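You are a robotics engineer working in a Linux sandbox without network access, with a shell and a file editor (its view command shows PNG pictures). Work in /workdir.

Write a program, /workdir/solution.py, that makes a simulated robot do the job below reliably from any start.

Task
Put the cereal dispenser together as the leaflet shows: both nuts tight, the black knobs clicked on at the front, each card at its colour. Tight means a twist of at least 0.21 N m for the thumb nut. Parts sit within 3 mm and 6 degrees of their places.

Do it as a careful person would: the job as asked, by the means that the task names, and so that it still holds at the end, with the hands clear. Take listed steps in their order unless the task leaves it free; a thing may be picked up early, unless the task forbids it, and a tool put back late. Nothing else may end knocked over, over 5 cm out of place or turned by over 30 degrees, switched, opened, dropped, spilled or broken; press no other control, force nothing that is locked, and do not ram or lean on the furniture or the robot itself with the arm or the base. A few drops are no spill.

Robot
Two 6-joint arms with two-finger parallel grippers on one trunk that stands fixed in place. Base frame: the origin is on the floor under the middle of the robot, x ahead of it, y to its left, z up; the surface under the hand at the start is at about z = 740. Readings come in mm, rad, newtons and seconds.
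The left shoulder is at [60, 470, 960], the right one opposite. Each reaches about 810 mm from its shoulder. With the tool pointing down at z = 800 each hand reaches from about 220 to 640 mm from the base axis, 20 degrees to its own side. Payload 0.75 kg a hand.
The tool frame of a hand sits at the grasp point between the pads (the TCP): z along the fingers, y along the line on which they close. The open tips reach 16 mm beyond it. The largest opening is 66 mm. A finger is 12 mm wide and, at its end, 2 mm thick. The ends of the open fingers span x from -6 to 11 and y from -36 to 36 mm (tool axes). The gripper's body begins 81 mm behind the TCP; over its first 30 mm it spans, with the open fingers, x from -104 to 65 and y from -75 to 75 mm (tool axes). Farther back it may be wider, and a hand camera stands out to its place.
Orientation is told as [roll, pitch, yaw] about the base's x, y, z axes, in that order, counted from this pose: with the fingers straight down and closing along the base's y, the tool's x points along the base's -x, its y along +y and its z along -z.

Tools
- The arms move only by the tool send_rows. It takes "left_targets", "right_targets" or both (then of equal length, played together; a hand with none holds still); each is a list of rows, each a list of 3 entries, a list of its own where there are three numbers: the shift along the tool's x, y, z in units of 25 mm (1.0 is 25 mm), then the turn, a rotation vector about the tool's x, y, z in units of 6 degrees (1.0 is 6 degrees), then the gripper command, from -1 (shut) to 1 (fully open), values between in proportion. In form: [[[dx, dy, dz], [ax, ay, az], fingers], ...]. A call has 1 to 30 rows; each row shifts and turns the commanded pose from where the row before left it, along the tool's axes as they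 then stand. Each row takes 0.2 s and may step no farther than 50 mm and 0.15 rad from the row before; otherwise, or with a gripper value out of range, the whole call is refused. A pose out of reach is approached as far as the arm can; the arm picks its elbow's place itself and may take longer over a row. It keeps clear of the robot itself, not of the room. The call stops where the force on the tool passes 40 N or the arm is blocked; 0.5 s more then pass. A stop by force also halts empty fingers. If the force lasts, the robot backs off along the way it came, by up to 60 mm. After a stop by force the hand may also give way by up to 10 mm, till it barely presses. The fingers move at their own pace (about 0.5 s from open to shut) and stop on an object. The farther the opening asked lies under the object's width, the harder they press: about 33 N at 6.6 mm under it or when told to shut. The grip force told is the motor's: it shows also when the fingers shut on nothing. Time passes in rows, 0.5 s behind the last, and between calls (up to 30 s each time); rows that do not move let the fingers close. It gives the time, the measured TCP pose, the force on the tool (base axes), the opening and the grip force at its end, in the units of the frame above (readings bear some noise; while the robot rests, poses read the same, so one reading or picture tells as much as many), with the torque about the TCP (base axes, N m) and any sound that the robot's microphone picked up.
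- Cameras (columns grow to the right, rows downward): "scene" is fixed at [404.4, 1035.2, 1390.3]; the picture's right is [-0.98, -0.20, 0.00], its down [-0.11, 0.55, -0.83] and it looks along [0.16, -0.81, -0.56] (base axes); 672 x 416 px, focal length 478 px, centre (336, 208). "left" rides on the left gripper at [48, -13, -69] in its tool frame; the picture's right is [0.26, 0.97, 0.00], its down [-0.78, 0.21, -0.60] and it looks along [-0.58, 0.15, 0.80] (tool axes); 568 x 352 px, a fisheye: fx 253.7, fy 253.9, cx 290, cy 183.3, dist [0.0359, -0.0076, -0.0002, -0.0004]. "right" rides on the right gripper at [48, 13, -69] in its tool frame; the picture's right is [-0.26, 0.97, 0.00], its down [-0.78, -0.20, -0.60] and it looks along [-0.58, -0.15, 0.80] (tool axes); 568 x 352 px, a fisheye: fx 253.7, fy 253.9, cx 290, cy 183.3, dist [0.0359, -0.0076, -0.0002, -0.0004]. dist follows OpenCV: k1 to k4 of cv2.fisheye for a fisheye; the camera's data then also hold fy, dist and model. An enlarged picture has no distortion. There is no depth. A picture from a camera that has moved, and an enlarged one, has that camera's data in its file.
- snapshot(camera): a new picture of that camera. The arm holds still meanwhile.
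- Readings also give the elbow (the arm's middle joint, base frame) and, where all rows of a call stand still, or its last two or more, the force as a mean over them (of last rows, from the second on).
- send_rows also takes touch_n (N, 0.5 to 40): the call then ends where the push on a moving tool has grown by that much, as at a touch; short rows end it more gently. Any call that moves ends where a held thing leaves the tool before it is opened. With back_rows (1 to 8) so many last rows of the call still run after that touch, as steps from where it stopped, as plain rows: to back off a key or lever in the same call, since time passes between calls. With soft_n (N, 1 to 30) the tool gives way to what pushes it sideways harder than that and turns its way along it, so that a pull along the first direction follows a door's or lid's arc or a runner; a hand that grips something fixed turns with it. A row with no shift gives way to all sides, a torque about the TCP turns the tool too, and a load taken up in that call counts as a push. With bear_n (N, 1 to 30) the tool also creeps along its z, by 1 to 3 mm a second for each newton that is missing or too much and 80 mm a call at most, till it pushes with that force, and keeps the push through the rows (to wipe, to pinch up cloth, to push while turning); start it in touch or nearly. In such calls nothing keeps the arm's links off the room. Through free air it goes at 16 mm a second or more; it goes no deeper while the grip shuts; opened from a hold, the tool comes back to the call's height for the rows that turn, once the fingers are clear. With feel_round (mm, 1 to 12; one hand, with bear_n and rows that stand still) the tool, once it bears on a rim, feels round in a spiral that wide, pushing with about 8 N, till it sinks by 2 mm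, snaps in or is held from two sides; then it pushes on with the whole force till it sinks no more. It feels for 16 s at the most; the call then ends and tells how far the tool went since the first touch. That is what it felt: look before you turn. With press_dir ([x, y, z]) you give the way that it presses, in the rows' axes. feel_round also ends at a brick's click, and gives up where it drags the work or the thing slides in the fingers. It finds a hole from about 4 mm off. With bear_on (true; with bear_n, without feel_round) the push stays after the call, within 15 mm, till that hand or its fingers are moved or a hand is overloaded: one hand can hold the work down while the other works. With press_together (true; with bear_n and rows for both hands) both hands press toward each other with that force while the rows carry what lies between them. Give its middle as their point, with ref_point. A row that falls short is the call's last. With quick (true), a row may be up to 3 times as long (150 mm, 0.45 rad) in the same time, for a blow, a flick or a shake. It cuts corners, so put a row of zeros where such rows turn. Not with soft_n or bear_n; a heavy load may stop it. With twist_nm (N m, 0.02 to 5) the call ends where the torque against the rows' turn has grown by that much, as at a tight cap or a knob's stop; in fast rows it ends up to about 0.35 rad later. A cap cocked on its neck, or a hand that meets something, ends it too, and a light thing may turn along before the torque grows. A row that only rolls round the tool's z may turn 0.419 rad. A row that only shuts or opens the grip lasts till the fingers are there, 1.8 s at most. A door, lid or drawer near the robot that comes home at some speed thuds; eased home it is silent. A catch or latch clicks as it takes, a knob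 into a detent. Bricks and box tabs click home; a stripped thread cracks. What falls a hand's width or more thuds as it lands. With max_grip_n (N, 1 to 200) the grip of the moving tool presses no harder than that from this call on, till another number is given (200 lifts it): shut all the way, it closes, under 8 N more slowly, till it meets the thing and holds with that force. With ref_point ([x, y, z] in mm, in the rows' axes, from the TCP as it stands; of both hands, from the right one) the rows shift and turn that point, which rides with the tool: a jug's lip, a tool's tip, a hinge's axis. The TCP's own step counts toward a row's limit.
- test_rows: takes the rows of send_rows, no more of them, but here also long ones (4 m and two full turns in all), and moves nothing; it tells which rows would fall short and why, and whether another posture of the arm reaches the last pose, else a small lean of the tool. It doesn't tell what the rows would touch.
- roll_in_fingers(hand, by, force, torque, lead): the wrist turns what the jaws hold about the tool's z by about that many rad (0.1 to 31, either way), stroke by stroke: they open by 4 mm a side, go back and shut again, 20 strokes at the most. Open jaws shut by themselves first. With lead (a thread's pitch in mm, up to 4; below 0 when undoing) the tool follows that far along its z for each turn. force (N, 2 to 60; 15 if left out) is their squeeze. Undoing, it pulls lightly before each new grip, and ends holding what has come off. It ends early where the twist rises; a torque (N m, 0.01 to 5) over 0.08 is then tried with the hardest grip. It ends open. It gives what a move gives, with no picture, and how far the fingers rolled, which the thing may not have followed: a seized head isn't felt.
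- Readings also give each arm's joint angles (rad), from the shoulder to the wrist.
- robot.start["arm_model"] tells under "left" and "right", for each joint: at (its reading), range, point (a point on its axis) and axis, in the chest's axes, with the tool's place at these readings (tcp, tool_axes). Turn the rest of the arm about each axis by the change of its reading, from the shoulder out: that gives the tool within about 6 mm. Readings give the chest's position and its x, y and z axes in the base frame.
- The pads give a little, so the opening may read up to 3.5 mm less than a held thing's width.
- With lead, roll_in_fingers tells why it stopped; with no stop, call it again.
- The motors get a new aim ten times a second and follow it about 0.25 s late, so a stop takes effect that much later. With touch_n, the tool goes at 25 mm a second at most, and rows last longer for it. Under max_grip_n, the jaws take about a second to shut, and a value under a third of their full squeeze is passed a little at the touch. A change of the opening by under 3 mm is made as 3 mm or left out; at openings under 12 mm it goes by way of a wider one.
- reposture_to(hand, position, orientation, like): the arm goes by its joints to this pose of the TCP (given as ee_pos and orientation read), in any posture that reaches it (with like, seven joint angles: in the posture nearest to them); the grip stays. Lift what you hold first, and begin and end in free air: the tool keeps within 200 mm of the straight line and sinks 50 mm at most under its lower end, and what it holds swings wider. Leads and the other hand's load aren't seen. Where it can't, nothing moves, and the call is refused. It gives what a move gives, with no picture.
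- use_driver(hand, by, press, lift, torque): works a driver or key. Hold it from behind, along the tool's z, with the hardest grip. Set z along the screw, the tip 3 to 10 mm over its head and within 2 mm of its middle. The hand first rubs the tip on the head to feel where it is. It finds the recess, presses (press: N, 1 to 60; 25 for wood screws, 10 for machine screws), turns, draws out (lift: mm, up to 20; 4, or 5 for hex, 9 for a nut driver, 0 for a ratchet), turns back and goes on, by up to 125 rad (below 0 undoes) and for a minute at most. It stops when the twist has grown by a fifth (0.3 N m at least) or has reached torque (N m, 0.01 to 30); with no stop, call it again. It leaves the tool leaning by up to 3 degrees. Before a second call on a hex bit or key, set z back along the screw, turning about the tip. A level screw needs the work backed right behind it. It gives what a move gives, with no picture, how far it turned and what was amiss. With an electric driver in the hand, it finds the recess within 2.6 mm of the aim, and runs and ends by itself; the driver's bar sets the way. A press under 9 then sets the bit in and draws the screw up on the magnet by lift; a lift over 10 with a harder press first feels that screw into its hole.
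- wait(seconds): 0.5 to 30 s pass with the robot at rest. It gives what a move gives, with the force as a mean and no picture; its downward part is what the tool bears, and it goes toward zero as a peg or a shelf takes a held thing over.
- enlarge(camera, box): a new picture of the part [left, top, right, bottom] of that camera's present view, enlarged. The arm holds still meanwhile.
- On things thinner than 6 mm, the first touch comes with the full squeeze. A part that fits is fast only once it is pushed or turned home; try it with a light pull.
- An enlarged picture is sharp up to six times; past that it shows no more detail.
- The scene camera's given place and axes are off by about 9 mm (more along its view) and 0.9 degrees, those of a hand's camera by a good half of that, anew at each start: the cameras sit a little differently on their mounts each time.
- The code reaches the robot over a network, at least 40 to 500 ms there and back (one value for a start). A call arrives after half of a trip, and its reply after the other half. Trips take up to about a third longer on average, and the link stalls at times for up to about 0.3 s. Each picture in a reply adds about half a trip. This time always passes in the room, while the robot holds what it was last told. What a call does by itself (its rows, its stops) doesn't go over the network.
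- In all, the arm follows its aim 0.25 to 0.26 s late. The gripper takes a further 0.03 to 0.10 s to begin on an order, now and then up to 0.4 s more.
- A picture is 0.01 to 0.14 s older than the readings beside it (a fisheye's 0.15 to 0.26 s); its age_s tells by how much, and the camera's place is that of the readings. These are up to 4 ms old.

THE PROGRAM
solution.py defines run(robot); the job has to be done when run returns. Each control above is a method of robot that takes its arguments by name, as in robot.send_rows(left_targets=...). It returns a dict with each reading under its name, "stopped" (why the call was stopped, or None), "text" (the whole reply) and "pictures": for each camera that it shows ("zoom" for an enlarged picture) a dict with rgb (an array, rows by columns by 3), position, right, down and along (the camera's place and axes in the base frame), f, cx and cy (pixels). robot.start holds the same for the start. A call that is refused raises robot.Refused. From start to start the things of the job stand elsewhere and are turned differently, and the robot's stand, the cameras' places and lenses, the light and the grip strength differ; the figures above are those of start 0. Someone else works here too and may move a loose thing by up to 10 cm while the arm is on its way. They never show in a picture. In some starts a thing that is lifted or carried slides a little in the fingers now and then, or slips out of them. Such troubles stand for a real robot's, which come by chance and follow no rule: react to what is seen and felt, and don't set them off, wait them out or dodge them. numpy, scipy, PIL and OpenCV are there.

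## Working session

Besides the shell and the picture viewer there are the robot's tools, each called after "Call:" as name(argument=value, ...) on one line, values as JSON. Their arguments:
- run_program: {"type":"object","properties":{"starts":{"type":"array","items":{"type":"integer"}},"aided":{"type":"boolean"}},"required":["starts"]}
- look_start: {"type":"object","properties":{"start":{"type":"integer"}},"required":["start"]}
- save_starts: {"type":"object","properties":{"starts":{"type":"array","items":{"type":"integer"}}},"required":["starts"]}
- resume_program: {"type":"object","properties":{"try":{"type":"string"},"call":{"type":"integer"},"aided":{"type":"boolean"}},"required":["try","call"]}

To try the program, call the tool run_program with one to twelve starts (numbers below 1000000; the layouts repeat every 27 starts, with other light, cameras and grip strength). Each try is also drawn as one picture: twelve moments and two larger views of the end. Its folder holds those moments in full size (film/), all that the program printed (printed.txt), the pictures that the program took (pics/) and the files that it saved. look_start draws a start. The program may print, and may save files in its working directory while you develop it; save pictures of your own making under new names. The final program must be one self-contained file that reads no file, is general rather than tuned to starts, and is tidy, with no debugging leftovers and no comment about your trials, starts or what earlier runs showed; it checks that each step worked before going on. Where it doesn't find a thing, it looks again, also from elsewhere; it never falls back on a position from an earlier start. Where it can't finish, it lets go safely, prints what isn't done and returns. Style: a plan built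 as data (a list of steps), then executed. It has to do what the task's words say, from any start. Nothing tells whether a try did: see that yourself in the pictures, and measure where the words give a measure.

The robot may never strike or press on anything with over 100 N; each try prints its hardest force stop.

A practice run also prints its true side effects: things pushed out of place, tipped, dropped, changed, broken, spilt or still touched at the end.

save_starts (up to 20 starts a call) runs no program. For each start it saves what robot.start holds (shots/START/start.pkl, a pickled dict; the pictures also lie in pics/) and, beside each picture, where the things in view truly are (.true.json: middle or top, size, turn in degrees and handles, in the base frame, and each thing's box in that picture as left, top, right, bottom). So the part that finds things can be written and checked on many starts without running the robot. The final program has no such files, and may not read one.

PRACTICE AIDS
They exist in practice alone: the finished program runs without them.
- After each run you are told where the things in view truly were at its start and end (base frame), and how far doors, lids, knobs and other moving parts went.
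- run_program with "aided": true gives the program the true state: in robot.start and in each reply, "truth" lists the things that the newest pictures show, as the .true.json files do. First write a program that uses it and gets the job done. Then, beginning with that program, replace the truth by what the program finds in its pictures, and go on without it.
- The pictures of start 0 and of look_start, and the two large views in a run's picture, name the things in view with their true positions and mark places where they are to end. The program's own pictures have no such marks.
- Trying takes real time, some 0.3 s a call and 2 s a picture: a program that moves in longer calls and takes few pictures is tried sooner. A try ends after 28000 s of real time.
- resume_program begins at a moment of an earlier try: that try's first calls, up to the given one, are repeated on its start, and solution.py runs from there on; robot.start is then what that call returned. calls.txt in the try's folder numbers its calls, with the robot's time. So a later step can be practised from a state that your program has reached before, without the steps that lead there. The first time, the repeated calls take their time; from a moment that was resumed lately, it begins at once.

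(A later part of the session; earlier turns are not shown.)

```bash
cd /workdir && cat src/k_stand.py src/l_nuts.py src/n_steps.py dev/harness.py dev/lib.py dev/ed.py dev/lg
```

```text
# ------------------------------------------------------------------------------------------------
# Bringing the stand within reach of both hands. It is too heavy to lift, so it is drawn by its posts.
# ------------------------------------------------------------------------------------------------

HOME = np.array([430.0, 0.0, -math.pi / 2])      # x, y and yaw
HOME_PLAY = np.array([14.0, 18.0, 4 * DEG])
TRAIL = 230.0       # how far behind the drawn post the stand pivots


def post_of(states, k):
    """Where a post is, for stands at (x, y, yaw), as complex numbers."""
    return states[..., 0] + 1j * states[..., 1] + np.exp(1j * states[..., 2]) * (k * POST + 1j * AXIS)


def trailing(states, k, goals, steps):
    """The stand's (x, y, yaw) while a post is drawn straight to each goal, and the angle to the pull at first."""
    start = post_of(states, k)[..., None]
    way, share = goals[..., None] - start, np.linspace(0, 1, steps)
    first = wrap(states[..., 2:] + (k < 0) * math.pi - np.angle(way))
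    yaw = states[..., 2:] + 2 * np.arctan(np.tan(first / 2) * np.exp(-np.abs(way) * share / TRAIL)) - first
    centre = start + way * share - np.exp(1j * yaw) * (k * POST + 1j * AXIS)
    return np.stack([centre.real, centre.imag, yaw], -1), np.abs(first[..., 0])


def from_home(states):
    return np.abs(np.concatenate([states[..., :2] - HOME[:2], wrap(states[..., 2:] - HOME[2])], -1)) / HOME_PLAY


class Obstacles:
    """Which things, as bits, a stand at some (x, y, yaw) would come near. Bit 0 is for the table's edge."""
    GRID, TURNS = Grid(5.0), 60

    def __init__(self, w, stand, things):
        blank = np.zeros(self.GRID.size, np.int32)
        self.bits = np.array([self.GRID.paint(blank + 1, w.table, 0)] * self.TURNS)
        margins = [np.clip(gap(stand.footprint, thing.footprint) - 8, -4, 18) for thing in things]
        edges = [np.array(side) for side in zip(w.table, np.roll(w.table, 1, 0))]
        nearby = [(edge, -30, 1) for edge in edges] + [(t.footprint, m, 2 << k) for k, (t, m) in enumerate(zip(things, margins))]
        for turn, bits in enumerate(self.bits):
            for polygon, margin, bit in nearby:
                corners = rect(143 + margin, 65 + margin, 0) @ rz(turn * math.pi / self.TURNS).T
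                bits |= self.GRID.paint(blank.copy(), (polygon[:, None] + corners[:, :2]).reshape(-1, 2), bit)

    def __call__(self, states):
        cells = self.GRID.cells(states)
        return self.bits[np.rint(states[..., 2] / math.pi * self.TURNS).astype(int) % self.TURNS, cells[..., 0], cells[..., 1]]


def plan_drags(w, stand, fixed):
    """Drags that bring the stand home with little to clear away: (post, states on the way, things in the way)."""
    things = [thing for thing in w.things if thing is not stand and thing.parent is None]
    obstacles = Obstacles(w, stand, things)
    barred = 1 + sum(2 << k for k, thing in enumerate(things) if thing in fixed)
    shoulders = np.array([complex(*arm.shoulder[:2]) for arm in w.arms])
    steps = (np.array([50, 100, 170])[:, None] * np.exp(2j * math.pi * np.arange(16) / 16)).ravel()
    beside_home = (np.array([-8, 0, 25])[:, None] + 1j * np.array([0, -12, 12, -28, 28, -50, 50, -80, 80, -120, 120])).ravel()
    states, costs, plans = np.array([[*stand.T[:2, 3], yaw_of(stand.T)]]), np.zeros(1), [[]]
    met, best = obstacles(HOME[None]) & ~barred, (math.inf, None)
    for _ in range(9):
        options = []
        for k in (-1, 1):
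            posts = post_of(states, k)[:, None]
            goals = np.hstack([posts + steps, posts * 0 + post_of(HOME, k) + beside_home])
            paths, angles = trailing(states[:, None], k, goals, 14)
            far = np.maximum(np.abs(goals[..., None] - shoulders), np.abs(posts[..., None] - shoulders)).min(-1)
            bits = np.bitwise_or.reduce(obstacles(paths[:, :, 1:]), axis=2)
            turns, lengths = np.abs(paths[:, :, -1, 2] - paths[:, :, 0, 2]), np.abs(goals - posts)
            good = (far < 705) & (bits & barred == 0) & (turns < 1.1) & (lengths > 8) & ((angles < 2.0) | (lengths < 40))
            cost = costs[:, None] + 1 + lengths / 400 + np.maximum(0, far - 640) / 100 + np.maximum(0, angles - 1.7)
            options.append((np.nonzero(good)[0], np.full(good.sum(), k), paths[good], bits[good], cost[good]))
        source, post, paths, bits, cost = (np.concatenate(column) for column in zip(*options))
        ends, met_now = paths[:, -1], met[source] | bits
        total = cost + 2.0 * np.bitwise_count(met_now)
        miss = from_home(ends).max(1)
        left = sum(np.abs(post_of(ends, k) - post_of(HOME, k)) for k in (-1, 1)) / 150 + np.abs(wrap(ends[:, 2] - HOME[2]))
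        order = np.argsort(total + np.where(miss < 0.75, 0.3 * miss, 1 + left))
        order = order[np.sort(np.unique(np.rint(ends[order] / [14, 14, 0.1]), axis=0, return_index=True)[1])][:300]
        plans = [plans[source[i]] + [(post[i], paths[i], bits[i])] for i in order]
        states, costs, met = ends[order], cost[order], met_now[order]
        arrived = [(total[i] + 0.3 * miss[i], plan) for i, plan in zip(order, plans) if miss[i] < 0.75]
        best = min([best] + arrived, key=lambda option: option[0])
        if not len(order) or total[order].min() + 1 > best[0]:
            break
    if best[1] is None:
        raise Trouble("no way was found to bring the stand within reach")
    return [(k, path, [thing for i, thing in enumerate(things) if bits & (2 << i)]) for k, path, bits in best[1]]


def drag(w, stand, k, states):
    """Draw the stand by a post through these (x, y, yaw), or as far as a hand can."""
    poses, options = [on_table(*state) for state in states], []
    rooms = {arm: Room(w, arm, gone=[stand], alone=True) for arm in w.arms}
    for cost, arm, grip in holds(w, stand):
        if apply(grip.pose, PAD)[0] * k > 0:
            path = [arm.solve(shifted(T @ grip.pose, 4 * UP)) for T in poses]
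            count = next((i for i, q in enumerate(path) if q is None or np.abs(q - path[max(0, i - 1)]).max() > 0.5
                          or (i % 2 and not rooms[arm].clear(q, grip.opening))), len(path))
            last = taking(arm, poses[count - 1], grip) if count > 2 else None
            if last is not None:
                options.append((cost + last + len(path) - count, arm, grip, path[:count]))
    if not options:
        raise Trouble("no hand reaches the stand's post")
    _, arm, grip, path = min(options, key=lambda option: option[0])
    make_room(w, arm, path[::3] + path[-1:])
    approach(w, arm, stand, grip)
    note("drag", k, arm.side, len(path), states[0] * [1, 1, 57], states[len(path) - 1] * [1, 1, 57])  #dbg
    length = apart(arm.tool(path[0]), arm.tool(path[-1]))[0]
    lag = np.zeros(6)
    for piece in [path[:1]] + np.array_split(path[1:], min(len(path) - 1, 1 + length // 35)) + [path[-1:]]:
        if arm.follow(piece + lag, 60, learn=False, start=arm.goal):
            break
        lag = np.clip(lag + 0.8 * (piece[-1] - arm.q), -0.07, 0.07)
        note("  dragging", (twist_of(arm.T @ inv(arm.tool(piece[-1])), arm.T[:3, 3]) * [1, 1, 1, 57, 57, 57]).round(1), (1000 * lag).round(), arm.force, arm.width)  #dbg
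    else:
        arm.follow([arm.solve(shifted(arm.T, (poses[0] @ grip.pose - arm.T)[2, 3] * UP))], 30, learn=False, start=arm.goal)
    T = arm.T @ inv(grip.pose)
    arm.grip(grip.opening)
    note("  let go", (twist_of(arm.T @ inv(T @ grip.pose), arm.T[:3, 3]) * [1, 1, 1, 57, 57, 57]).round(1))  #dbg
    w.rest(stand, T, 5, 0.5)
    w.loosen(stand, 0, 5 * ON_TABLE[1], stand.T @ pose((k * POST, AXIS, 0)))
    slide(arm, shifted(arm.T, grip.lift * UP), 80, learn=False)
    if observe(w, [stand], stand.middle, 190, [None, arm], starts=64)[0][0] < 0.45:
        find_again(w, stand, stand.middle)
    note("dragged to", stand.T[:2, 3], round(yaw_of(stand.T) / DEG, 1), "hand said", T[:2, 3], round(yaw_of(T) / DEG, 1))  #dbg


def bring_stand(w):
    stand = w.of(STAND)[0]
    fixed = w.of(LEAFLET) + w.of(RACK)
    for _ in range(30):
        if from_home(np.array([*stand.T[:2, 3], yaw_of(stand.T)])).max() < 1:
            return
        drags = plan_drags(w, stand, fixed)
        note("drags", *[(int(k), (path[-1] * [1, 1, 57]).round(), [t.kind.name for t in things]) for k, path, things in drags])  #dbg
        k, states, in_the_way = drags[0]
        if not in_the_way:
            drag(w, stand, k, states)
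            continue
        swept = [apply(on_table(*state), rect(158, 80, 0))[:, :2] for _, path, _ in drags for state in path[1:]]
        for thing in sorted(in_the_way, key=lambda thing: (thing.parent not in w.arms, -thing.kind.shape.radius)):
            way = way_aside(w, thing, holds(w, thing), swept)
            note("aside", thing.kind.name, way and (round(way[0], 1), way[1].side, way[2].tilt, way[3].T[:2, 3].round()))  #dbg
            if way:
                take(w, way[1], thing, way[2])
                set_down(w, way[1], way[3])
                break
        else:
            fixed = fixed + in_the_way
    raise Trouble("the stand didn't get to its place")
# ------------------------------------------------------------------------------------------------
# Screwing a thumb nut down, stroke by stroke, and measuring the twist that it ends with.
# ------------------------------------------------------------------------------------------------

STROKE = 2.8        # how far the wrist rolls either way from its middle
TWIST, FRICTION = 0.29, 0.1     # N m: what a nut is tightened with, and what the wrist's own friction adds


def round_nut(nut, yaw):
    """The tool's pose with the nut between the pads."""
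    R = nut.parent.T[:3, :3] @ aimed(yaw - yaw_of(nut.parent.T))
    return pose(apply(nut.T, (0, 0, 10)) - R @ CENTRED, R)


def take_hold(w, arm, nut):
    """With the open fingers round the nut, wind the wrist back, centre it anew and grip."""
    stand = nut.parent
    arm.jog(np.zeros(6), learn=False)
    arm.roll(-STROKE - arm.sign * arm.aim[5], 0.41)
    w.loosen(stand, ON_TABLE[0], 0.4 * ON_TABLE[1])
    w.loosen(nut, (0, 0, 0.25), 0)
    if min(observe(w, [stand, nut], nut.middle, 45, [arm, None])[0]) < 0.25:
        raise Trouble("the nut was not seen on its stud")
    T = round_nut(nut, yaw_of(arm.T @ pose(R=DOWN)))
    miss = twist_of(inv(T) @ arm.T, CENTRED)
    if norm(miss[:2]) > 1 or abs(miss[2]) > 1.5 or norm(miss[3:5]) > 1.3 * DEG:
        arm.poise(T, CENTRED, 5, 0.6, 4)
        arm.lower(arm.T[2, 3] - T[2, 3])
    if not 24.5 < arm.grip(0) < 30:
        raise Trouble("the fingers missed the nut")
    arm.lower(0.6)
    note("hold nut", (twist_of(inv(T) @ arm.T, CENTRED) * [1, 1, 1, 57, 57, 57]).round(1), arm.width, arm.squeeze, "gap", round(offset(nut, nut.seat)[2] + THREAD, 2))  #dbg


def stroke(arm, nut):
    """Turn the nut on, till the stroke ends, it is tight or the fingers slip. Gives the twists felt."""
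    start, twists, biting = arm.T, [], 0
    while (left := STROKE - arm.sign * arm.aim[5]) > 0.05:
        free = (offset(nut, nut.seat)[2] + THREAD - 1.8) / PITCH * 2 * math.pi
        step = min(left, 0.07 if nut.bitten else max(0.3, free))
        stopped = arm.roll(step, 0.3 if step > 0.3 else 0.16, **({"twist_nm": 0.2} if step > 0.3 else {}))
        nut.local = nut.local @ pose((0, 0, -PITCH * step / 2 / math.pi))
        twists.append(-arm.torque @ arm.T[:3, 2] - FRICTION)
        note("twist", round(step, 2), round(twists[-1], 2), arm.width, (twist_of(inv(start) @ arm.T, CENTRED)[:3]).round(1), level=2)  #dbg
        nut.bitten = twists[-1] > 0.11 or nut.bitten and max(twists[-3:] + [len(twists) < 3]) > 0.07
        biting += nut.bitten
        if stopped or twists[-1] >= TWIST or biting > 9 or norm((arm.T - start)[:2, 3]) > 3 or arm.width < 24.5:
            break
    return twists


def tighten(w, nut):
    """Screw down a nut that sits on its stud. Gives the twist that it was left with."""
    arm = min(w.arms, key=lambda arm: norm(arm.shoulder - nut.middle))
    poses = [shifted(round_nut(nut, yaw), 30 * UP) for yaw in ALL_ROUND]
    reached = [(q, T) for T in poses if (q := arm.solve(T)) is not None]
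    if not reached:
        raise Trouble("the nut is out of reach")
    make_room(w, arm, [q for q, _ in reached[::2]])
    T = min(reached, key=lambda way: abs(arm.sign * way[0][5] + 2.4))[1]
    travel(w, arm, T, 44)
    observe(w, [nut.parent, nut], nut.middle, 70, [arm, None])
    slide(arm, shifted(round_nut(nut, yaw_of(T @ pose(R=DOWN))), 4 * UP), 50)
    most = 0.0
    for _ in range(14):
        take_hold(w, arm, nut)
        most = max(most, *stroke(arm, nut))
        arm.grip(44)
        note("stroke", round(most, 2))  #dbg
        if most >= TWIST:
            break
    slide(arm, shifted(arm.T, 35 * UP), 70, learn=False)
    if most < TWIST - 0.04 or offset(nut, nut.seat)[2] + THREAD > 2.5:
        raise Trouble("the nut is not tight")
    return most
# ------------------------------------------------------------------------------------------------
# The steps, and the plan.
# ------------------------------------------------------------------------------------------------

LEFT, RIGHT, MIDDLE = -1, 1, 0


def seated(w, kind, side):
    """The part of this kind that is in its place on this side of the stand."""
    stand = w.of(STAND)[0]
    return stand if kind is STAND else next(
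        (thing for thing in w.of(kind) if thing.seat and (kind.count == 1 or apply(inv(stand.T), thing.middle)[0] * side > 0)), None)


def seat_for(w, kind, side):
    """Where a part belongs. It is told in the axes of the stand, from the part that it sits on."""
    on, where, depth, play = {
        PAN: (STAND, (0, AXIS, 6.8), 7, 1.0),
        CARD: (STAND, (side * STATION, SLOT, 8), 12, 0.5),
        BRIDGE: (STAND, (0, AXIS, POST_TOP), STUD_TOP - POST_TOP, 0.6),
        NUT: (STAND, (side * POST, AXIS, BRIDGE_TOP + THREAD), STUD_TOP - BRIDGE_TOP - THREAD, 0.1),
        CHUTE: (BRIDGE, (side * STATION, 0, CHUTE_FOOT - POST_TOP), 24, 0.5),
        WHEEL: (CHUTE, (0, -PADDLES, 35), 49, 1.5),
        KNOB: (WHEEL, (0, -40.5 + 12, 20), 12, 0.2),
        HOPPER: (CHUTE, (0, 0, 76), 8, 0.5),
        LID: (HOPPER, (0, 0, 98 - 7.7), 7.7, 1.5),
    }[kind]
    base = seated(w, on, side)
    turn = round(yaw_of(inv(base.T) @ w.of(STAND)[0].T) / (math.pi / 2)) * math.pi / 2
    return Seat(base, pose(R=rz(turn)) @ pose(where, rx(math.pi / 2 * (kind is KNOB))), depth, play)


def next_part(w, kind, side):
    """The part in a hand, or else the loose one that lies farthest to that side."""
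    loose = [thing for thing in w.of(kind) if thing.seat is None]
    return min(loose, key=lambda thing: (thing.parent not in w.arms, side * thing.middle[1]))


def fit_part(w, kind, side):
    thing = next_part(w, kind, side)
    insert(w, *fetch(w, thing, seat_for(w, kind, side)))


def tighten_nut(w, side):
    print(f"A thumb nut is tight with {tighten(w, seated(w, NUT, side)):.2f} N m.")


def shades(w, things, points):
    """The colours at these points of each thing, on a scale that brightness shifts evenly."""
    middle = np.mean([apply(thing.T, spot).mean(0) for thing, spot in zip(things, points)], 0)
    views = [zoom(w, None, middle, 110)]
    for arm in sorted(w.arms, key=lambda arm: norm(arm.shoulder - middle)):
        if not arm.held and watch(w, arm, middle):
            views = observe(w, list(dict.fromkeys(things)), middle, 100, [arm, None])[1]
            break
    for view in filter(None, views):
        colours = [w.recall(view).colour(apply(thing.T, spot), thing.body, w.bodies([thing])) for thing, spot in zip(things, points)]
        if all(colour is not None for colour in colours):
            note("colours", things[0].kind.name, view_name(w, view), *colours)  #dbg
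            return np.log(np.array(colours) + 22)
    raise Trouble(f"the colours on the {things[0].kind.name} were not seen")


def match_cards(w):
    """Learn on which side of the stand each card belongs, from its colour and those of the labels."""
    across = np.linspace(-25, 25, 13)
    face = np.array(list(itertools.product(across, (-2.1, 2.1), (26, 30, 34, 38))))
    label = np.array(list(itertools.product(across, (-65.3,), (7.5, 9, 11, 13, 14.5))))
    cards = shades(w, w.of(CARD), [face, face])
    labels = shades(w, w.of(STAND) * 2, [label + (side * STATION, 0, 0) for side in (LEFT, RIGHT)])
    differences = [pair[0] - pair[1] - 0.7 * (pair[0] - pair[1]).mean() for pair in (cards, labels)]
    note("card differences", *differences)  #dbg
    w.cards = dict(zip((LEFT, RIGHT), w.of(CARD)[::1 if differences[0] @ differences[1] > 0 else -1]))


def fit_card(w, side):
    insert(w, *fetch(w, w.cards[side], seat_for(w, CARD, side)))


def recover(w):
    """Get the hands out of whatever went wrong, and find again what has slipped out of them."""
    for arm in w.arms:
        arm.rest()
        thing = arm.held
        if thing and holding(arm, thing.grip):
            continue
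        arm.held = None
        if arm.opening < 1:
            arm.grip(min(WIDE, arm.width + 16))
        if thing:
            near = thing.middle
            w.rest(thing, thing.T, 3, 3)
            find_again(w, thing, near)


@dataclass
class Step:
    name: str
    action: object
    details: tuple = ()


def both(name, action, *details):
    return [Step(f"{word} {name}", action, (*details, side)) for word, side in (("left", LEFT), ("right", RIGHT))]


PLAN = [
    Step("finding the parts", survey),
    Step("stand within reach", bring_stand),
    Step("crumb pan in its recess", fit_part, (PAN, MIDDLE)),
    Step("telling the cards' colours", match_cards),
    *both("card in its slot", fit_card),
    Step("bridge on the posts", fit_part, (BRIDGE, MIDDLE)),
    *both("thumb nut on its stud", fit_part, NUT),
    *both("thumb nut tight", tighten_nut),
    *both("chute in the bridge", fit_part, CHUTE),
    *both("wheel in its chute", fit_part, WHEEL),
    *both("hopper on its chute", fit_part, HOPPER),
    *both("lid on its hopper", fit_part, LID),
]


def perform(w, step):
    """Do a step, trying again after trouble. Tells whether it is done."""
    for attempt in range(6):
        try:
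            if attempt:
                recover(w)
            step.action(w, *step.details)
            return True
        except (Trouble, w.robot.Refused) as trouble:
            print(f"{step.name}: {trouble}")
            note("TROUBLE", step.name, trouble)  #dbg
    return False
from lib import *
import lib,io,traceback
class Counter:
    def __init__(s,robot,n0=0): s._r=robot; s.start=robot.start; s.Refused=robot.Refused; s.n=n0; s.t=0; s.truth=None
    def __getattr__(s,k):
        f=getattr(s._r,k)
        def g(**kw):
            r=f(**kw); s.n+=1; s.t=r.get('time',s.t)
            if r.get('truth'): s.truth=r['truth']
            if r.get('stopped') or k=='roll_in_fingers' or 'ound' in r['text'].split('\n')[0]: note('CALL',k,r.get('stopped'),'|',' '.join(l for l in r['text'].split('\n') if not l.startswith(('left_','right_','chest','time')))[:300])
            elif any(x in r['text'] for x in('click','thud','crack')): note('SOUND',[l for l in r['text'].split('\n') if any(x in l for x in('click','thud','crack'))])
            return r
        return g
KINDS={k:v for k,v in vars(lib).items() if isinstance(v,Kind)}
class P(pickle.Pickler):
    def persistent_id(s,o):
        if isinstance(o,Counter): return 'robot'
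        if isinstance(o,Kind): return next((k for k,v in KINDS.items() if v is o),None)
def save(w,name):
    P(open(name,'wb')).dump((w,w.robot.start))
def restore(name,robot):
    class U(pickle.Unpickler):
        def persistent_load(s,i): return robot if i=='robot' else KINDS[i]
    w,start=U(open(name,'rb')).load(); robot.start=start
    return w
def begin(robot,resume=None,n0=0):
    c=Counter(robot,n0); lib.DEV['robot']=c; lib.DEV['log']=open('log.txt','w',buffering=1)
    if resume: return restore(resume,c)
    c.start={k:v for k,v in robot.start.items()}
    return World(c)
import re
def brief(w): return ' '.join(f'{t.kind.name[:3]}{np.r_[t.T[:3,3]-[0,0,740],yaw_of(t.T)/DEG].round().astype(int).tolist()}'.replace(' ','') for t in w.things)
def drive(robot,upto=None,frm=None,after=None):
    """frm=(run, index of the last step done)"""
    start=re.search(r'start(\d+)',os.getcwd()).group(1); first=0
    if frm:
        f=glob.glob(f'/workdir/runs/{frm[0]:03d}_start{start}*/state_{frm[1]}_*.pkl')[0]; first=frm[1]+1
        w=begin(robot,f,int(f.rsplit('_',1)[1][:-4]))
    else: w=begin(robot)
    try:
        for k,step in list(enumerate(lib.PLAN))[first:upto]:
            note('STEP',k,step.name)
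            if not perform(w,step): note('FAILED',k,step.name); break
            save(w,f'state_{k}_{w.robot.n}.pkl')
            if k<2: note(brief(w))
        else:
            if after: after(w)
    except Exception: note('ERROR',traceback.format_exc())
    note('END',brief(w))
    return w
def _case(w,things,views):
    for v in views:
        a=v.camera.parent
        if a and v.fisheye:
            d=apart(v.told,a.reading@w.mounts[a.side])
            if d[0]>.4: note('CREEP',a.side,round(d[0],2),round(d[1]*57,2),v.picture.get('age_s'))
    if not os.path.exists('/workdir/dev/KEEP'): return
    V=[(dict(v.picture,rgb=cv2.imencode('.jpg',v.rgb,[cv2.IMWRITE_JPEG_QUALITY,98,cv2.IMWRITE_JPEG_SAMPLING_FACTOR,cv2.IMWRITE_JPEG_SAMPLING_FACTOR_444])[1]),v.camera.parent) for v in views]
    P(open(f'case_{w.robot.n:04d}.pkl','wb')).dump((w,things,V))
lib.DEV['case']=_case
def case(f):
    class U(pickle.Unpickler):
        def persistent_load(s,i): return None if i=='robot' else KINDS[i]
    w,things,V=U(open(f,'rb')).load()
    return w,things,[w.view(dict(p,rgb=cv2.imdecode(p['rgb'],1)),a) for p,a in V]
_send=Arm.send
def _logged(s,rows,**o):
    q0=s.q; aim=s.aim; r=_send(s,rows,**o)
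    pickle.dump(dict(n=s.robot.n,side=s.side,rows=len(rows),q0=q0,q=s.q,aim=aim,goal=s.goal,way=s.way.copy(),edges=s.edges.copy(),force=s.force,torque=s.reply[s.side+'_torque'],held=s.held and s.held.kind.name,by=[f.name for f in traceback.extract_stack()[-6:-1]],stopped=r,o=o),open('moves.pkl','ab'))
    return r
Arm.send=_logged
def moves(d):
    f=open(f'/workdir/runs/{d}/moves.pkl','rb'); out=[]
    while True:
        try: out.append(pickle.load(f))
        except EOFError: return out
F=np.array([1,1,1,57,57,57])
def retry(w,fn):
    out=[]
    assert perform(w,Step('x',lambda w:out.append(fn())))
    return out[0]
def state(robot,run,k):
    start=re.search(r'start(\d+)',os.getcwd()).group(1)
    f=glob.glob(f'/workdir/runs/{run:03d}_start{start}*/state_{k}_*.pkl')[0]
    return begin(robot,f,int(f.rsplit('_',1)[1][:-4]))
def truth(w,*names): note('truth',*[(t['name'],t['centre'],t['yaw'],t['tilt'],t['foot_top_z']) for t in w.robot.truth or [] if any(n in t['name'] for n in names)])
import os,glob,sys,pickle,time,json
os.environ['OPENBLAS_NUM_THREADS']='1'
for _f in sorted(glob.glob('/workdir/src/[a-z]_*.py')):
    exec(compile(open(_f).read(),_f,'exec'))
from show import tile
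np.set_printoptions(precision=2,suppress=True,linewidth=160)
def overlay(view,bodies,others=(),col=(0,255,0),im=None,most=2500,up=1):
    if im is None: im=cv2.resize(view.rgb,None,fx=up,fy=up,interpolation=cv2.INTER_CUBIC) if up>1 else view.rgb.copy()
    p,_=view.edge_points(bodies,others,most)
    if len(p):
        for u in np.rint((view.project(p)+.5)*up-.5).astype(int):
            if 0<=u[1]<im.shape[0] and 0<=u[0]<im.shape[1]: im[u[1],u[0]]=col
    return im
DEV={'robot':None,'log':None,'t0':time.time(),'pic':0}
def note(*a,level=1):
    r=DEV['robot']; line=(f'[{r.n} {r.t:.0f}s {time.time()-DEV["t0"]:.0f}w] ' if r else '')+('. ' if level>1 else '')+' '.join(map(str,a))
    if DEV['log']: DEV['log'].write(line+'\n')
    elif level<=DEV.get('level',1): print(line)
def view_name(w,v): return (v.camera.parent.side if v.camera.parent else 'scene')+('' if v.fisheye else 'Z')
def dump_views(w,views,name=None):
    if not DEV['log']: return
    ims=[]
    for v in views:
        if v is None: continue
        w.recall(v); im=(255*(v.rgb/255.)**.75).astype(np.uint8)
        for t in w.things: overlay(v,[t.body],w.bodies([t]),(255,0,255) if t.parent in w.arms else (0,255,0),im,most=500)
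        ims.append(im if im.shape[1]<700 else cv2.resize(im,(672,416),interpolation=cv2.INTER_AREA))
    if ims: tile(ims,f'v{DEV["robot"].n:04d}_{name or "survey"}.jpg',4 if len(ims)>6 else 3)
def keep_case(w,things,views):
    if DEV.get('case'): DEV['case'](w,things,views)
def sub(f,a,b,n=1):
    f='/workdir/src/'+[x for x in __import__('os').listdir('/workdir/src') if x.startswith(f+'_')][0] if len(f)==1 else f
    s=open(f).read(); assert a in s,(f,a); open(f,'w').write(s.replace(a,b) if n==0 else s.replace(a,b,n))
def between(f,a,b,new):
    f='/workdir/src/'+[x for x in __import__('os').listdir('/workdir/src') if x.startswith(f+'_')][0] if len(f)==1 else f
    s=open(f).read(); i=s.index(a); j=s.index(b,i) if b else len(s); open(f,'w').write(s[:i]+new+s[j:])
#!/bin/bash
# lg RUN [pattern]
for d in /workdir/runs/$1*; do echo "== $(basename $d)"; grep -v '\] \. \|CREEP' $d/log.txt | grep -E "${2:-.}" | sed -E 's/ +/ /g; s/\[ /[/g; s/np\.float64//g; s/array//g; s/ [0-9]+w\]/]/' | cut -c1-${W:-170}; done
```

View /workdir/start0/pics/000_scene.png

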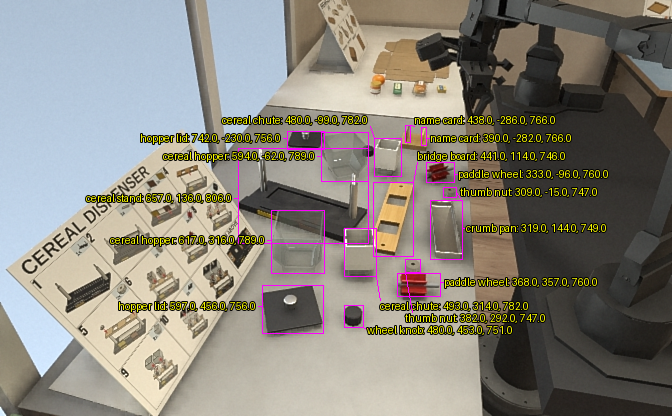

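```bash
cd /workdir && ls; ls runs | tail -20; cat dev/fake.py; ls shots/0 shots/0/pics; cat shots/0/pics/*scene*.true.json | head -c 3000; df -h /workdir | tail -1
```

```text
dev
lay.py
mont.py
pics
runs
shots
solution.py
src
start0
015_start52
015_start60
016_start43
017_start43
018_start43
019_start43
020_start11
020_start3
020_start7
020_start9
021_start3
022_start3
023_start3
024_start3
025_start28
025_start32
025_start33
025_start36
025_start38
025_start46
from lib import *
import lib,lay,random
NAMES={'cereal stand':STAND,'crumb pan':PAN,'bridge board':BRIDGE,'cereal chute':CHUTE,'paddle wheel':WHEEL,'cereal hopper':HOPPER,'hopper lid':LID,'thumb nut':NUT,'wheel knob':KNOB}
class R: pass
STAT={}
def follow(self,path,speed=220.,opening=None,learn=True,**k):
    STAT['t']=STAT.get('t',0)+.2*len(self.paced(np.array([self.q,*path]),speed))+.7; self.q=np.array(path[-1]); self.aim=self.goal=self.q
    if opening is not None and not self.held: self.width=self.opening=opening
def grip(self,o,**k):
    self.opening=o; self.width=o or 20; return self.width
lib.Arm.follow=follow; lib.Arm.grip=grip
lib.holding=lambda a,g:True
lib.observe=lambda w,things,*a,**k:([1]*len(things),[])
lib.right_way_round=lambda v,k,T,o:T
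lib.sink=lambda arm,seat,to,aside=0:(slide(arm,seat.out(0)@inv(arm.held.local)),True)[1]
def world(s,seed=0):
    rng=np.random.default_rng(seed+s); r=R(); r.start=pickle.load(open(f'/workdir/shots/{s}/start.pkl','rb')); w=World(r)
    for a in w.arms:
        a.nudge(rng.normal(size=24)*ARM_DOUBT*.6); a.q=a.solve(parked(a))
    cards=[]
    for t in lay.layout(s):
        c=t['centre']; T=on_table(c[0],c[1],t['yaw']*DEG)
        if t['name']=='name card':
            if all(norm(T[:2,3]-P[:2,3])>20 for P in cards): cards.append(T)
            continue
        k=NAMES[t['name']]
        if all(norm(T[:2,3]-x.T[:2,3])>15 for x in w.of(k)): w.rest(Thing(k),T,1,1)
    T=cards[0].copy(); T[:3,3]=(cards[0][:3,3]+cards[-1][:3,3])/2; w.rest(Thing(FULL_RACK),T,1,1)
    for k in KIT:
        while len(w.of(k))<k.count:
            T=on_table(rng.uniform(380,560),rng.uniform(-380,-150),rng.uniform(0,6))
            if all(gap(k.footprint(T),x.footprint)>15 for x in w.things): w.rest(Thing(k),T,1,1)
    x=w.of(PAN)[0].T[0,3]+370; y=w.of(BRIDGE)[0].T[1,3]+340
    while True:
        T=on_table(x,y,-math.pi/2)
        if all(gap(LEAFLET.footprint(T),t.footprint)>10 for t in w.things): break
        x+=5
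    w.rest(Thing(LEAFLET),T,1,1)
    w.table=surely_table(w); unpack_rack(w)
    return w
def draw(w,label=''):
    im=np.full((280,480,3),255,np.uint8); P=lambda p:np.array([240-p[:,1]*.36,280-(p[:,0]-180)*.36]).T.astype(np.int32)
    for t in w.things: cv2.polylines(im,[P(t.footprint)],True,{STAND:(0,0,0),WHEEL:(255,0,0),CHUTE:(0,160,0),HOPPER:(0,128,255)}.get(t.kind,(160,100,0)),1)
    cv2.polylines(im,[P(w.table)],True,(200,200,200))
    cv2.putText(im,label,(5,20),0,.5,(0,0,0)); return im
if __name__=='__main__':
    lines=[]; verbose=len(sys.argv)==2
    def nt(*a,level=1):
        if a[0] in('ways','aside','drags','drag'): lines.append(a); verbose and print('  ',*a)
    lib.note=nt; ims=[]
    for s in (map(int,sys.argv[1:]) if sys.argv[1:] else range(27)):
        w=world(s); lines.clear(); t0=time.time(); STAT.clear(); res='ok'
        try:
            bring_stand(w); ims.append(draw(w,str(s)))
            for kind,side in [(PAN,0),(CARD,-1),(CARD,1),(BRIDGE,0)]+[(k,sd) for k in (NUT,CHUTE,WHEEL,KNOB,HOPPER,LID) for sd in(-1,1)]:
                fit_part(w,kind,side)
        except Trouble as e:
            res=str(e)
            if verbose: raise
        ways=[a for a in lines if a[0]=='ways']
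        print(s,res,'| drags',sum(a[0]=='drag' for a in lines),'aside',[a[1]+('' if a[2] else '!') for a in lines if a[0]=='aside'],'| staged',[a[1] for a in ways if a[4] and (not a[3] or a[3][0]>=a[4][0]+.5)],'max',max([a[3][0] for a in ways if a[3]],default=0),round(time.time()-t0),'s cpu',round(STAT.get('t',0)),'s',flush=True)
    if ims: tile(ims,'/tmp/a.png',4)
shots/0:
pics
start.pkl

shots/0/pics:
000_left.json
000_left.png
000_left.true.json
000_right.json
000_right.png
000_right.true.json
000_scene.json
000_scene.png
000_scene.true.json
{"time_s": 0.0, "things": [{"name": "cereal stand", "centre": [657.0, 136.0, 806.0], "size": [286.0, 130.0, 133.0], "yaw": 164.0, "tilt": 0, "foot_top_z": [740.0, 873.0], "box": [238, 148, 368, 243]}, {"name": "crumb pan", "centre": [319.0, 144.0, 749.0], "size": [200.0, 56.0, 18.0], "yaw": -85.0, "tilt": 0, "foot_top_z": [740.0, 758.0], "box": [430, 200, 462, 259]}, {"name": "bridge board", "centre": [441.0, 114.0, 746.0], "size": [282.0, 59.0, 12.0], "yaw": -94.0, "tilt": 0, "foot_top_z": [740.0, 752.0], "box": [373, 182, 413, 256]}, {"name": "cereal chute", "centre": [493.0, 314.0, 782.0], "size": [58.0, 58.0, 84.0], "yaw": -77.0, "tilt": 0, "foot_top_z": [740.0, 824.0], "box": [344, 228, 376, 276]}, {"name": "paddle wheel", "centre": [368.0, 357.0, 760.0], "size": [45.0, 40.0, 81.0], "yaw": -81.0, "tilt": 90, "foot_top_z": [740.0, 780.0], "box": [397, 273, 440, 296]}, {"name": "cereal hopper", "centre": [617.0, 316.0, 789.0], "size": [96.0, 96.0, 98.0], "yaw": -171.0, "tilt": 0, "foot_top_z": [740.0, 838.0], "box": [271, 210, 324, 273]}, {"name": "hopper lid", "centre": [597.0, 456.0, 756.0], "size": [100.0, 100.0, 32.0], "yaw": 24.0, "tilt": 0, "foot_top_z": [740.0, 772.0], "box": [262, 285, 323, 333]}, {"name": "cereal chute",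 "centre": [480.0, -99.0, 782.0], "size": [58.0, 58.0, 84.0], "yaw": -95.0, "tilt": 0, "foot_top_z": [740.0, 824.0], "box": [374, 138, 401, 176]}, {"name": "paddle wheel", "centre": [333.0, -96.0, 760.0], "size": [45.0, 40.0, 81.0], "yaw": -52.0, "tilt": 90, "foot_top_z": [740.0, 780.0], "box": [426, 162, 454, 182]}, {"name": "cereal hopper", "centre": [594.0, -62.0, 789.0], "size": [96.0, 96.0, 98.0], "yaw": 121.0, "tilt": 0, "foot_top_z": [740.0, 838.0], "box": [321, 132, 368, 181]}, {"name": "hopper lid", "centre": [742.0, -230.0, 756.0], "size": [100.0, 100.0, 32.0], "yaw": 96.0, "tilt": 0, "foot_top_z": [740.0, 772.0], "box": [287, 131, 324, 149]}, {"name": "name card", "centre": [390.0, -282.0, 766.0], "size": [56.0, 4.0, 42.0], "yaw": -95.0, "tilt": 0, "foot_top_z": [745.0, 787.0], "box": [421, 127, 426, 145]}, {"name": "name card", "centre": [438.0, -286.0, 766.0], "size": [56.0, 4.0, 42.0], "yaw": -95.0, "tilt": 0, "foot_top_z": [745.0, 787.0], "box": [405, 125, 410, 142]}, {"name": "thumb nut", "centre": [382.0, 292.0, 747.0], "size": [29.0, 29.0, 15.0], "yaw": -89.0, "tilt": 0, "foot_top_z": [740.0, 755.0], "box": [405, 259, 420, 272]}, {"name": "wheel knob", "centre": [480.0, 453.0, 751.0], "size": [33.0, 33.0, 22.0], "yaw": 130.0, "tilt": 0, "foot_top_z": [740.0, 762.0], "box": [344, 305, 363, 327]}, {"name": "thumb nut", "centre": [309.0, -15.0, 747.0], "size": [29.0, 29.0, 15.0], "yaw": -59.0, "tilt": 0, "foot_top_z": [740.0, 755.0], "box": [443, 187, 456, 197]}]}/dev/vda        252G  4.5G   77G   6% /
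```

```bash
cd /workdir && grep -n "STEP 2" -A22 runs/025_start33/log.txt | cut -c1-330 | sed -E 's/ +/ /g'; for s in 38 28 46; do grep -h "STEP 2" -A8 runs/025_start$s/log.txt | grep -E "see pan|in hand" | cut -c1-300| sed -E 's/ +/ /g'; done; cat dev/remodel.py
```

```text
172:[213 381s 383w] STEP 2 crumb pan in its recess
173-[213 381s 383w] ways pan 20 (0.7, 'left', 20, array([453., -11.])) None
174-[217 392s 391w] CREEP left 0.46 0.05 0.222
175-[217 392s 391w] . see pan all 0.57 0.54 [ 2.6 -0.9 -0.8 -0.3 -0.4 -0.1] left 0.57 0.54/257 [ 1.4 -2. -1.1 -0. -0.2 -0.2]
176-[223 401s 397w] gripped pan left tilt 20 miss 0.7 width 54.9 of 55 27.6
177-[225 402s 400w] CREEP left 0.42 0.12 0.217
178-[225 402s 400w] . see pan all 0.59 0.56 [ 1.1 -2. 0.9 -0.5 -0.1 -0.2] left 0.60 0.57/291 [ 1. -1.3 0.3 0.1 -0. -0. ]
179-[225 402s 400w] in hand pan [-2.4 1. -0. -0.1 -0.5 0.2] [0.55]
180-[230 412s 411w] . see stand all 0.63 0.59 [ 0.2 -0.1 1.3 -0.1 0.1 0.1] left 0.46 0.36/182 [ 0. -0.3 1.1 -0.1 0. -0. ] sceneZ 0.72 0.69/366 [ 0.2 -0.5 0.1 -0.1 -0. 0.1] rightZ 0.68 0.61/486 [0.3 0.6 1. 0.1 0. 0.1]
181-[230 412s 411w] . see pan all 0.52 0.48 [-0.3 3. 5.6 -0.1 1.1 0.2] left 0.54 0.51/274 [ 0.4 -0.4 0.8 -1.3 -1.1 -0.1] sceneZ 0.64 0.61/210 [ 0.1 1.5 -0. 0.1 -0.7 -0. ] rightZ 0.54 0.53/286 [ 0.6 -0.1 2.4 0.2 0.5 -0.2]
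182-[230 412s 411w] in hand pan [-1. 1.1 -4.7 -0.4 -1.8 0.4] [0.59 0.54]
183-[230 412s 411w] check fit pan [ 3.54 -0.26 28.74 -0.05 1.4 -0.18]
184-[234 415s 415w] . see stand all 0.63 0.59 [-0.1 -0. -0.2 0. 0. 0. ] left 0.55 0.45/151 [0. 0.1 0.2 0. 0.1 0. ] sceneZ 0.74 0.72/355 [ 0.2 -0.1 0.1 -0. -0. -0. ] rightZ 0.71 0.66/462 [-0.3 0. -0.3 -0. 0. 0. ]
185-[234 415s 415w] . see pan all 0.56 0.54 [-0.7 -0.2 1.4 0.9 -0.3 0.2] left 0.56 0.52/272 [ 0.2 -0.9 -1.2 -0.9 -0.3 0. ] sceneZ 0.66 0.61/210 [-0.3 0.5 -0.1 0.1 -0.4 -0.1] rightZ 0.58 0.57/302 [ 0.3 0.5 0.9 0. 0.1 -0.4]
186-[234 415s 415w] in hand pan [-0.9 1.1 -4.5 -0.8 -1.9 0.6] [0.64 0.55]
187-[234 415s 415w] check fit pan [ 1.31 -0.93 12.25 -0.77 -0.39 -0.22]
188-[234 415s 415w] . poise 2.57 6.0 [ 0. 0. -0. 10. -10. -1.]
189-[235 417s 416w] . poise 0.86 6.9 [ 0. 0. 0. -4. 0. -0.]
190-[236 418s 417w] . poise 1.51 6.1 [ 0. 0. 0. 7. 3. -1.]
191-[237 419s 418w] . poise 1.57 6.3 [ 0. 0. 0. -5. -5. -1.]
192-[238 420s 419w] . poise 2.05 7.0 [-3. 0. 0. 19. 0. -7.]
193-[239 422s 420w] . poise 1.2 7.0 [ 0. 0. -0. -6. 3. 0.]
194-[240 423s 422w] . poise 1.58 7.0 [0. 0. 0. 0. 0. 0.]
[200 387s 378w] . see pan all 0.65 0.61 [ 1.4 1.9 -2.1 -0.2 -0. -0.4] right 0.60 0.56/268 [ 1.4 0.1 1. -0. -0.3 -0.4]
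[208 399s 387w] . see pan all 0.74 0.74 [ 1.5 1.3 -1.2 0.9 -0.5 1.1] right 0.69 0.67/284 [ 0.5 -1.6 0.4 -1.1 -0.8 -0.5]
[208 399s 387w] in hand pan [ 0.7 -0.5 0.2 1. 0.2 -0.5] [0.64]
[146 285s 272w] . see pan all 0.49 0.45 [ 0.6 -1.5 -0.3 0. -0.3 -0.4] left 0.54 0.50/251 [ 0.6 -0.8 -0.2 -0. -0.2 0.2] sceneZ 0.54 0.53/194 [-0.6 -0.2 -0.2 0.1 -0.1 -0.1]
[156 298s 283w] . see pan all 0.53 0.51 [ 1.3 -0.8 -1. -0.7 -1.6 -0.2] left 0.64 0.55/291 [ 0.8 -1.6 -1.9 -0.8 -2.3 -0.1] sceneZ 0.53 0.49/242 [0.3 0.9 0.3 0.2 1.5 0.1]
[156 298s 283w] in hand pan [-0.1 0.7 2.3 -2. -1.5 0.9] [0.51]
[161 308s 295w] . see pan all 0.54 0.54 [-1.2 0.2 3.1 1.5 2.9 0. ] left 0.60 0.58/267 [ 0.1 -2. -0.7 -0.8 0.4 0.6] sceneZ 0.59 0.51/226 [ 0.2 -0.9 0.1 0.2 -0.5 -0.4] rightZ 0.59 0.42/318 [ 0.1 0.8 1.3 0.6 1.5 -0.2]
[161 308s 296w] in hand pan [-2.5 0.8 2.1 0.4 -0.3 -0.4] [0.57 0.49]
[273 520s 476w] . see pan all 0.64 0.63 [ 0.2 -0.1 -0.9 0.3 0.1 0.1] right 0.76 0.75/245 [ 0.2 1.4 -1.2 0.1 -0.1 -0.1] sceneZ 0.59 0.56/225 [-0.7 -1. -0.1 -0.1 0.2 0. ]
[281 531s 485w] . see pan all 0.62 0.61 [ 0.3 -0.6 0.9 -0.4 -0.5 0.1] right 0.73 0.73/285 [ 0.2 1. -1.1 0.7 -0.9 -0.3] sceneZ 0.60 0.55/187 [ 0.4 -1. -0. -0.1 -0.4 0.3]
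[281 531s 485w] in hand pan [ 0.5 -0.1 0.4 1.3 -0.4 -0.3] [0.64]
[287 547s 500w] . see pan all 0.60 0.60 [-0. -2.5 1.9 -0.4 1.7 0.6] right 0.65 0.62/303 [-0.1 -0. 0.8 -0.1 0.3 0.3] sceneZ 0.75 0.73/155 [-0.4 -1.4 -0.2 0. 0. -0.1] leftZ 0.56 0.48/314 [ 0.3 0. 0.1 0. 0.6 -0.2]
from harness import *
import inspect
SRC=open('/workdir/src/c_parts.py').read()
GL=['STATION','POST','AXIS','POST_TOP','STUD_TOP','SLOT','PADDLES']
def maker(kind):
    if kind is CARD: body='def f():\n    return box_shape(28, 2, 42)\n'
    else: body=re.search(r'def %s_shape\(\):\n(.+\n)+'%kind.name,SRC).group(0).replace(kind.name+'_shape','f')
    p={g:getattr(lib,g) for g in GL if re.search(r'\b%s\b'%g,body)}
    def r(m):
        v=float(m.group(0))
        if v<1.2 or (v==6 and kind is WHEEL) or (v==3 and kind is WHEEL): return m.group(0)
        p[m.group(0)]=v; return f'p["{m.group(0)}"]'
    body=re.sub(r'(?<![\w.\[])\d+\.?\d*',r,body); body=body.replace('r if r > p["4"]','r if r > 5')
    for g in GL: body=re.sub(r'\b%s\b'%g,f'p["{g}"]',body)
    code=compile(body,'m','exec')
    def f(p):
        d=dict(vars(lib),p=p); exec(code,d); return d['f']()
    return f,p
def data(kind,runs,most):
    D=[]; fs=[f for r in runs for f in glob.glob(f'/workdir/runs/{r}*/case_*.pkl')]; np.random.default_rng(0).shuffle(fs)
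    for f in fs:
        w,things,views=case(f)
        for t in things:
            if t.kind is kind:
                if locate(w,t,views)<.33: continue
                D+=[[w.recall(v),t.T.copy(),1,w.bodies([t])] for v in views]
        if len(D)>=most: break
    return D
def run(kind,runs,most=70,its=6,fix=()):
    f,p=maker(kind); p0=dict(p); D=data(kind,runs,most); keys=[k for k in p if k not in fix]
    for it in range(its):
        H=np.eye(len(keys))*.3; g=np.array([.3*(p0[k]-p[k]) for k in keys]); sh=f(p); shs=[f({**p,k:p[k]+.01}) for k in keys]
        med=np.median([d[2] for d in D])
        for d in D:
            v,T,m,others=d; c=apply(T,sh.middle)
            r=fit([v],[(sh,T)],c,spread(T,1.,40/sh.radius,c),others,starts=4); T=d[1]=r.move@T; d[2]=r.match
            if it and r.match<.8*med or r.count<40: continue
            eye=apply(inv(T),v.T[:3,3]); S=sh.segments(eye); dS=[(x.segments(eye)-S)/.01 for x in shs]
            ln=norm(S[:,1]-S[:,0],axis=1); e=np.concatenate([[i]*max(1,int(l/2)) for i,l in enumerate(ln)]); fr=np.concatenate([(np.arange(max(1,int(l/2)))+.5)/max(1,int(l/2)) for l in ln])[:,None]
            P=apply(T,S[e,0]*(1-fr)+S[e,1]*fr); ok=v.sees(P,[(sh,T)],others); e,fr,P=e[ok],fr[ok],P[ok]
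            if len(P)<10: continue
            W=(S[e,1]-S[e,0])@T[:3,:3].T; uv,n,J=v.gauge(P,W,c)
            Jp=np.array([(((x[e,0]*(1-fr)+x[e,1]*fr)@T[:3,:3].T)*J[:,:3]).sum(1) for x in dS]).T
            off,st=v.crossings(uv,n,14,0); px=norm(J[:,:3],axis=1); wd=np.hypot(.7,px*max(.25,1.1*.65**it))
            w=(st*np.exp(-.5*(off/wd[:,None])**2))**2; tot=w.sum(1); pull=(w*off).sum(1)/(tot+1e-9); w=tot/(tot+.05)/np.hypot(1,.2*px)**2*.1
            A=np.c_[J,Jp]; HH=(A.T*w)@A+np.diag([.3]*3+[3000]*3+[0]*len(keys)); gg=(A.T*w)@pull
            K=np.linalg.solve(HH[:6,:6],HH[:6,6:]); H+=HH[6:,6:]-HH[6:,:6]@K; g+=gg[6:]-K.T@gg[:6]
        dp=np.linalg.solve(H,g)*1.2
        for k,x in zip(keys,dp): p[k]+=x
        if not it: m0=np.mean([d[2] for d in D])
    sd=np.sqrt(np.diag(np.linalg.inv(H)))
    print(kind.name,' '.join(f'{k}>{p[k]:.1f}({s:.1f})' for k,s in zip(keys,sd) if s<1.2),'match',round(m0,3),np.mean([d[2] for d in D]).round(3),len(D),flush=True)
    return p,D,f(p)
if __name__=='__main__':
    ims=[]
    for name in sys.argv[2:]:
        name,*fix=name.split(':')
        p,D,sh=run(KINDS[name],sys.argv[1].split(','),fix=fix); D=[d for d in D if not d[0].fisheye or name!='STAND']; D.sort(key=lambda d:-d[2])
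        ims+=[overlay(v,[(sh,T)],o,most=1200) for v,T,m,o in D[:len(D)*2//3:max(1,len(D)*2//9)][:3]]
    tile(ims,'/tmp/a.png',3)
```

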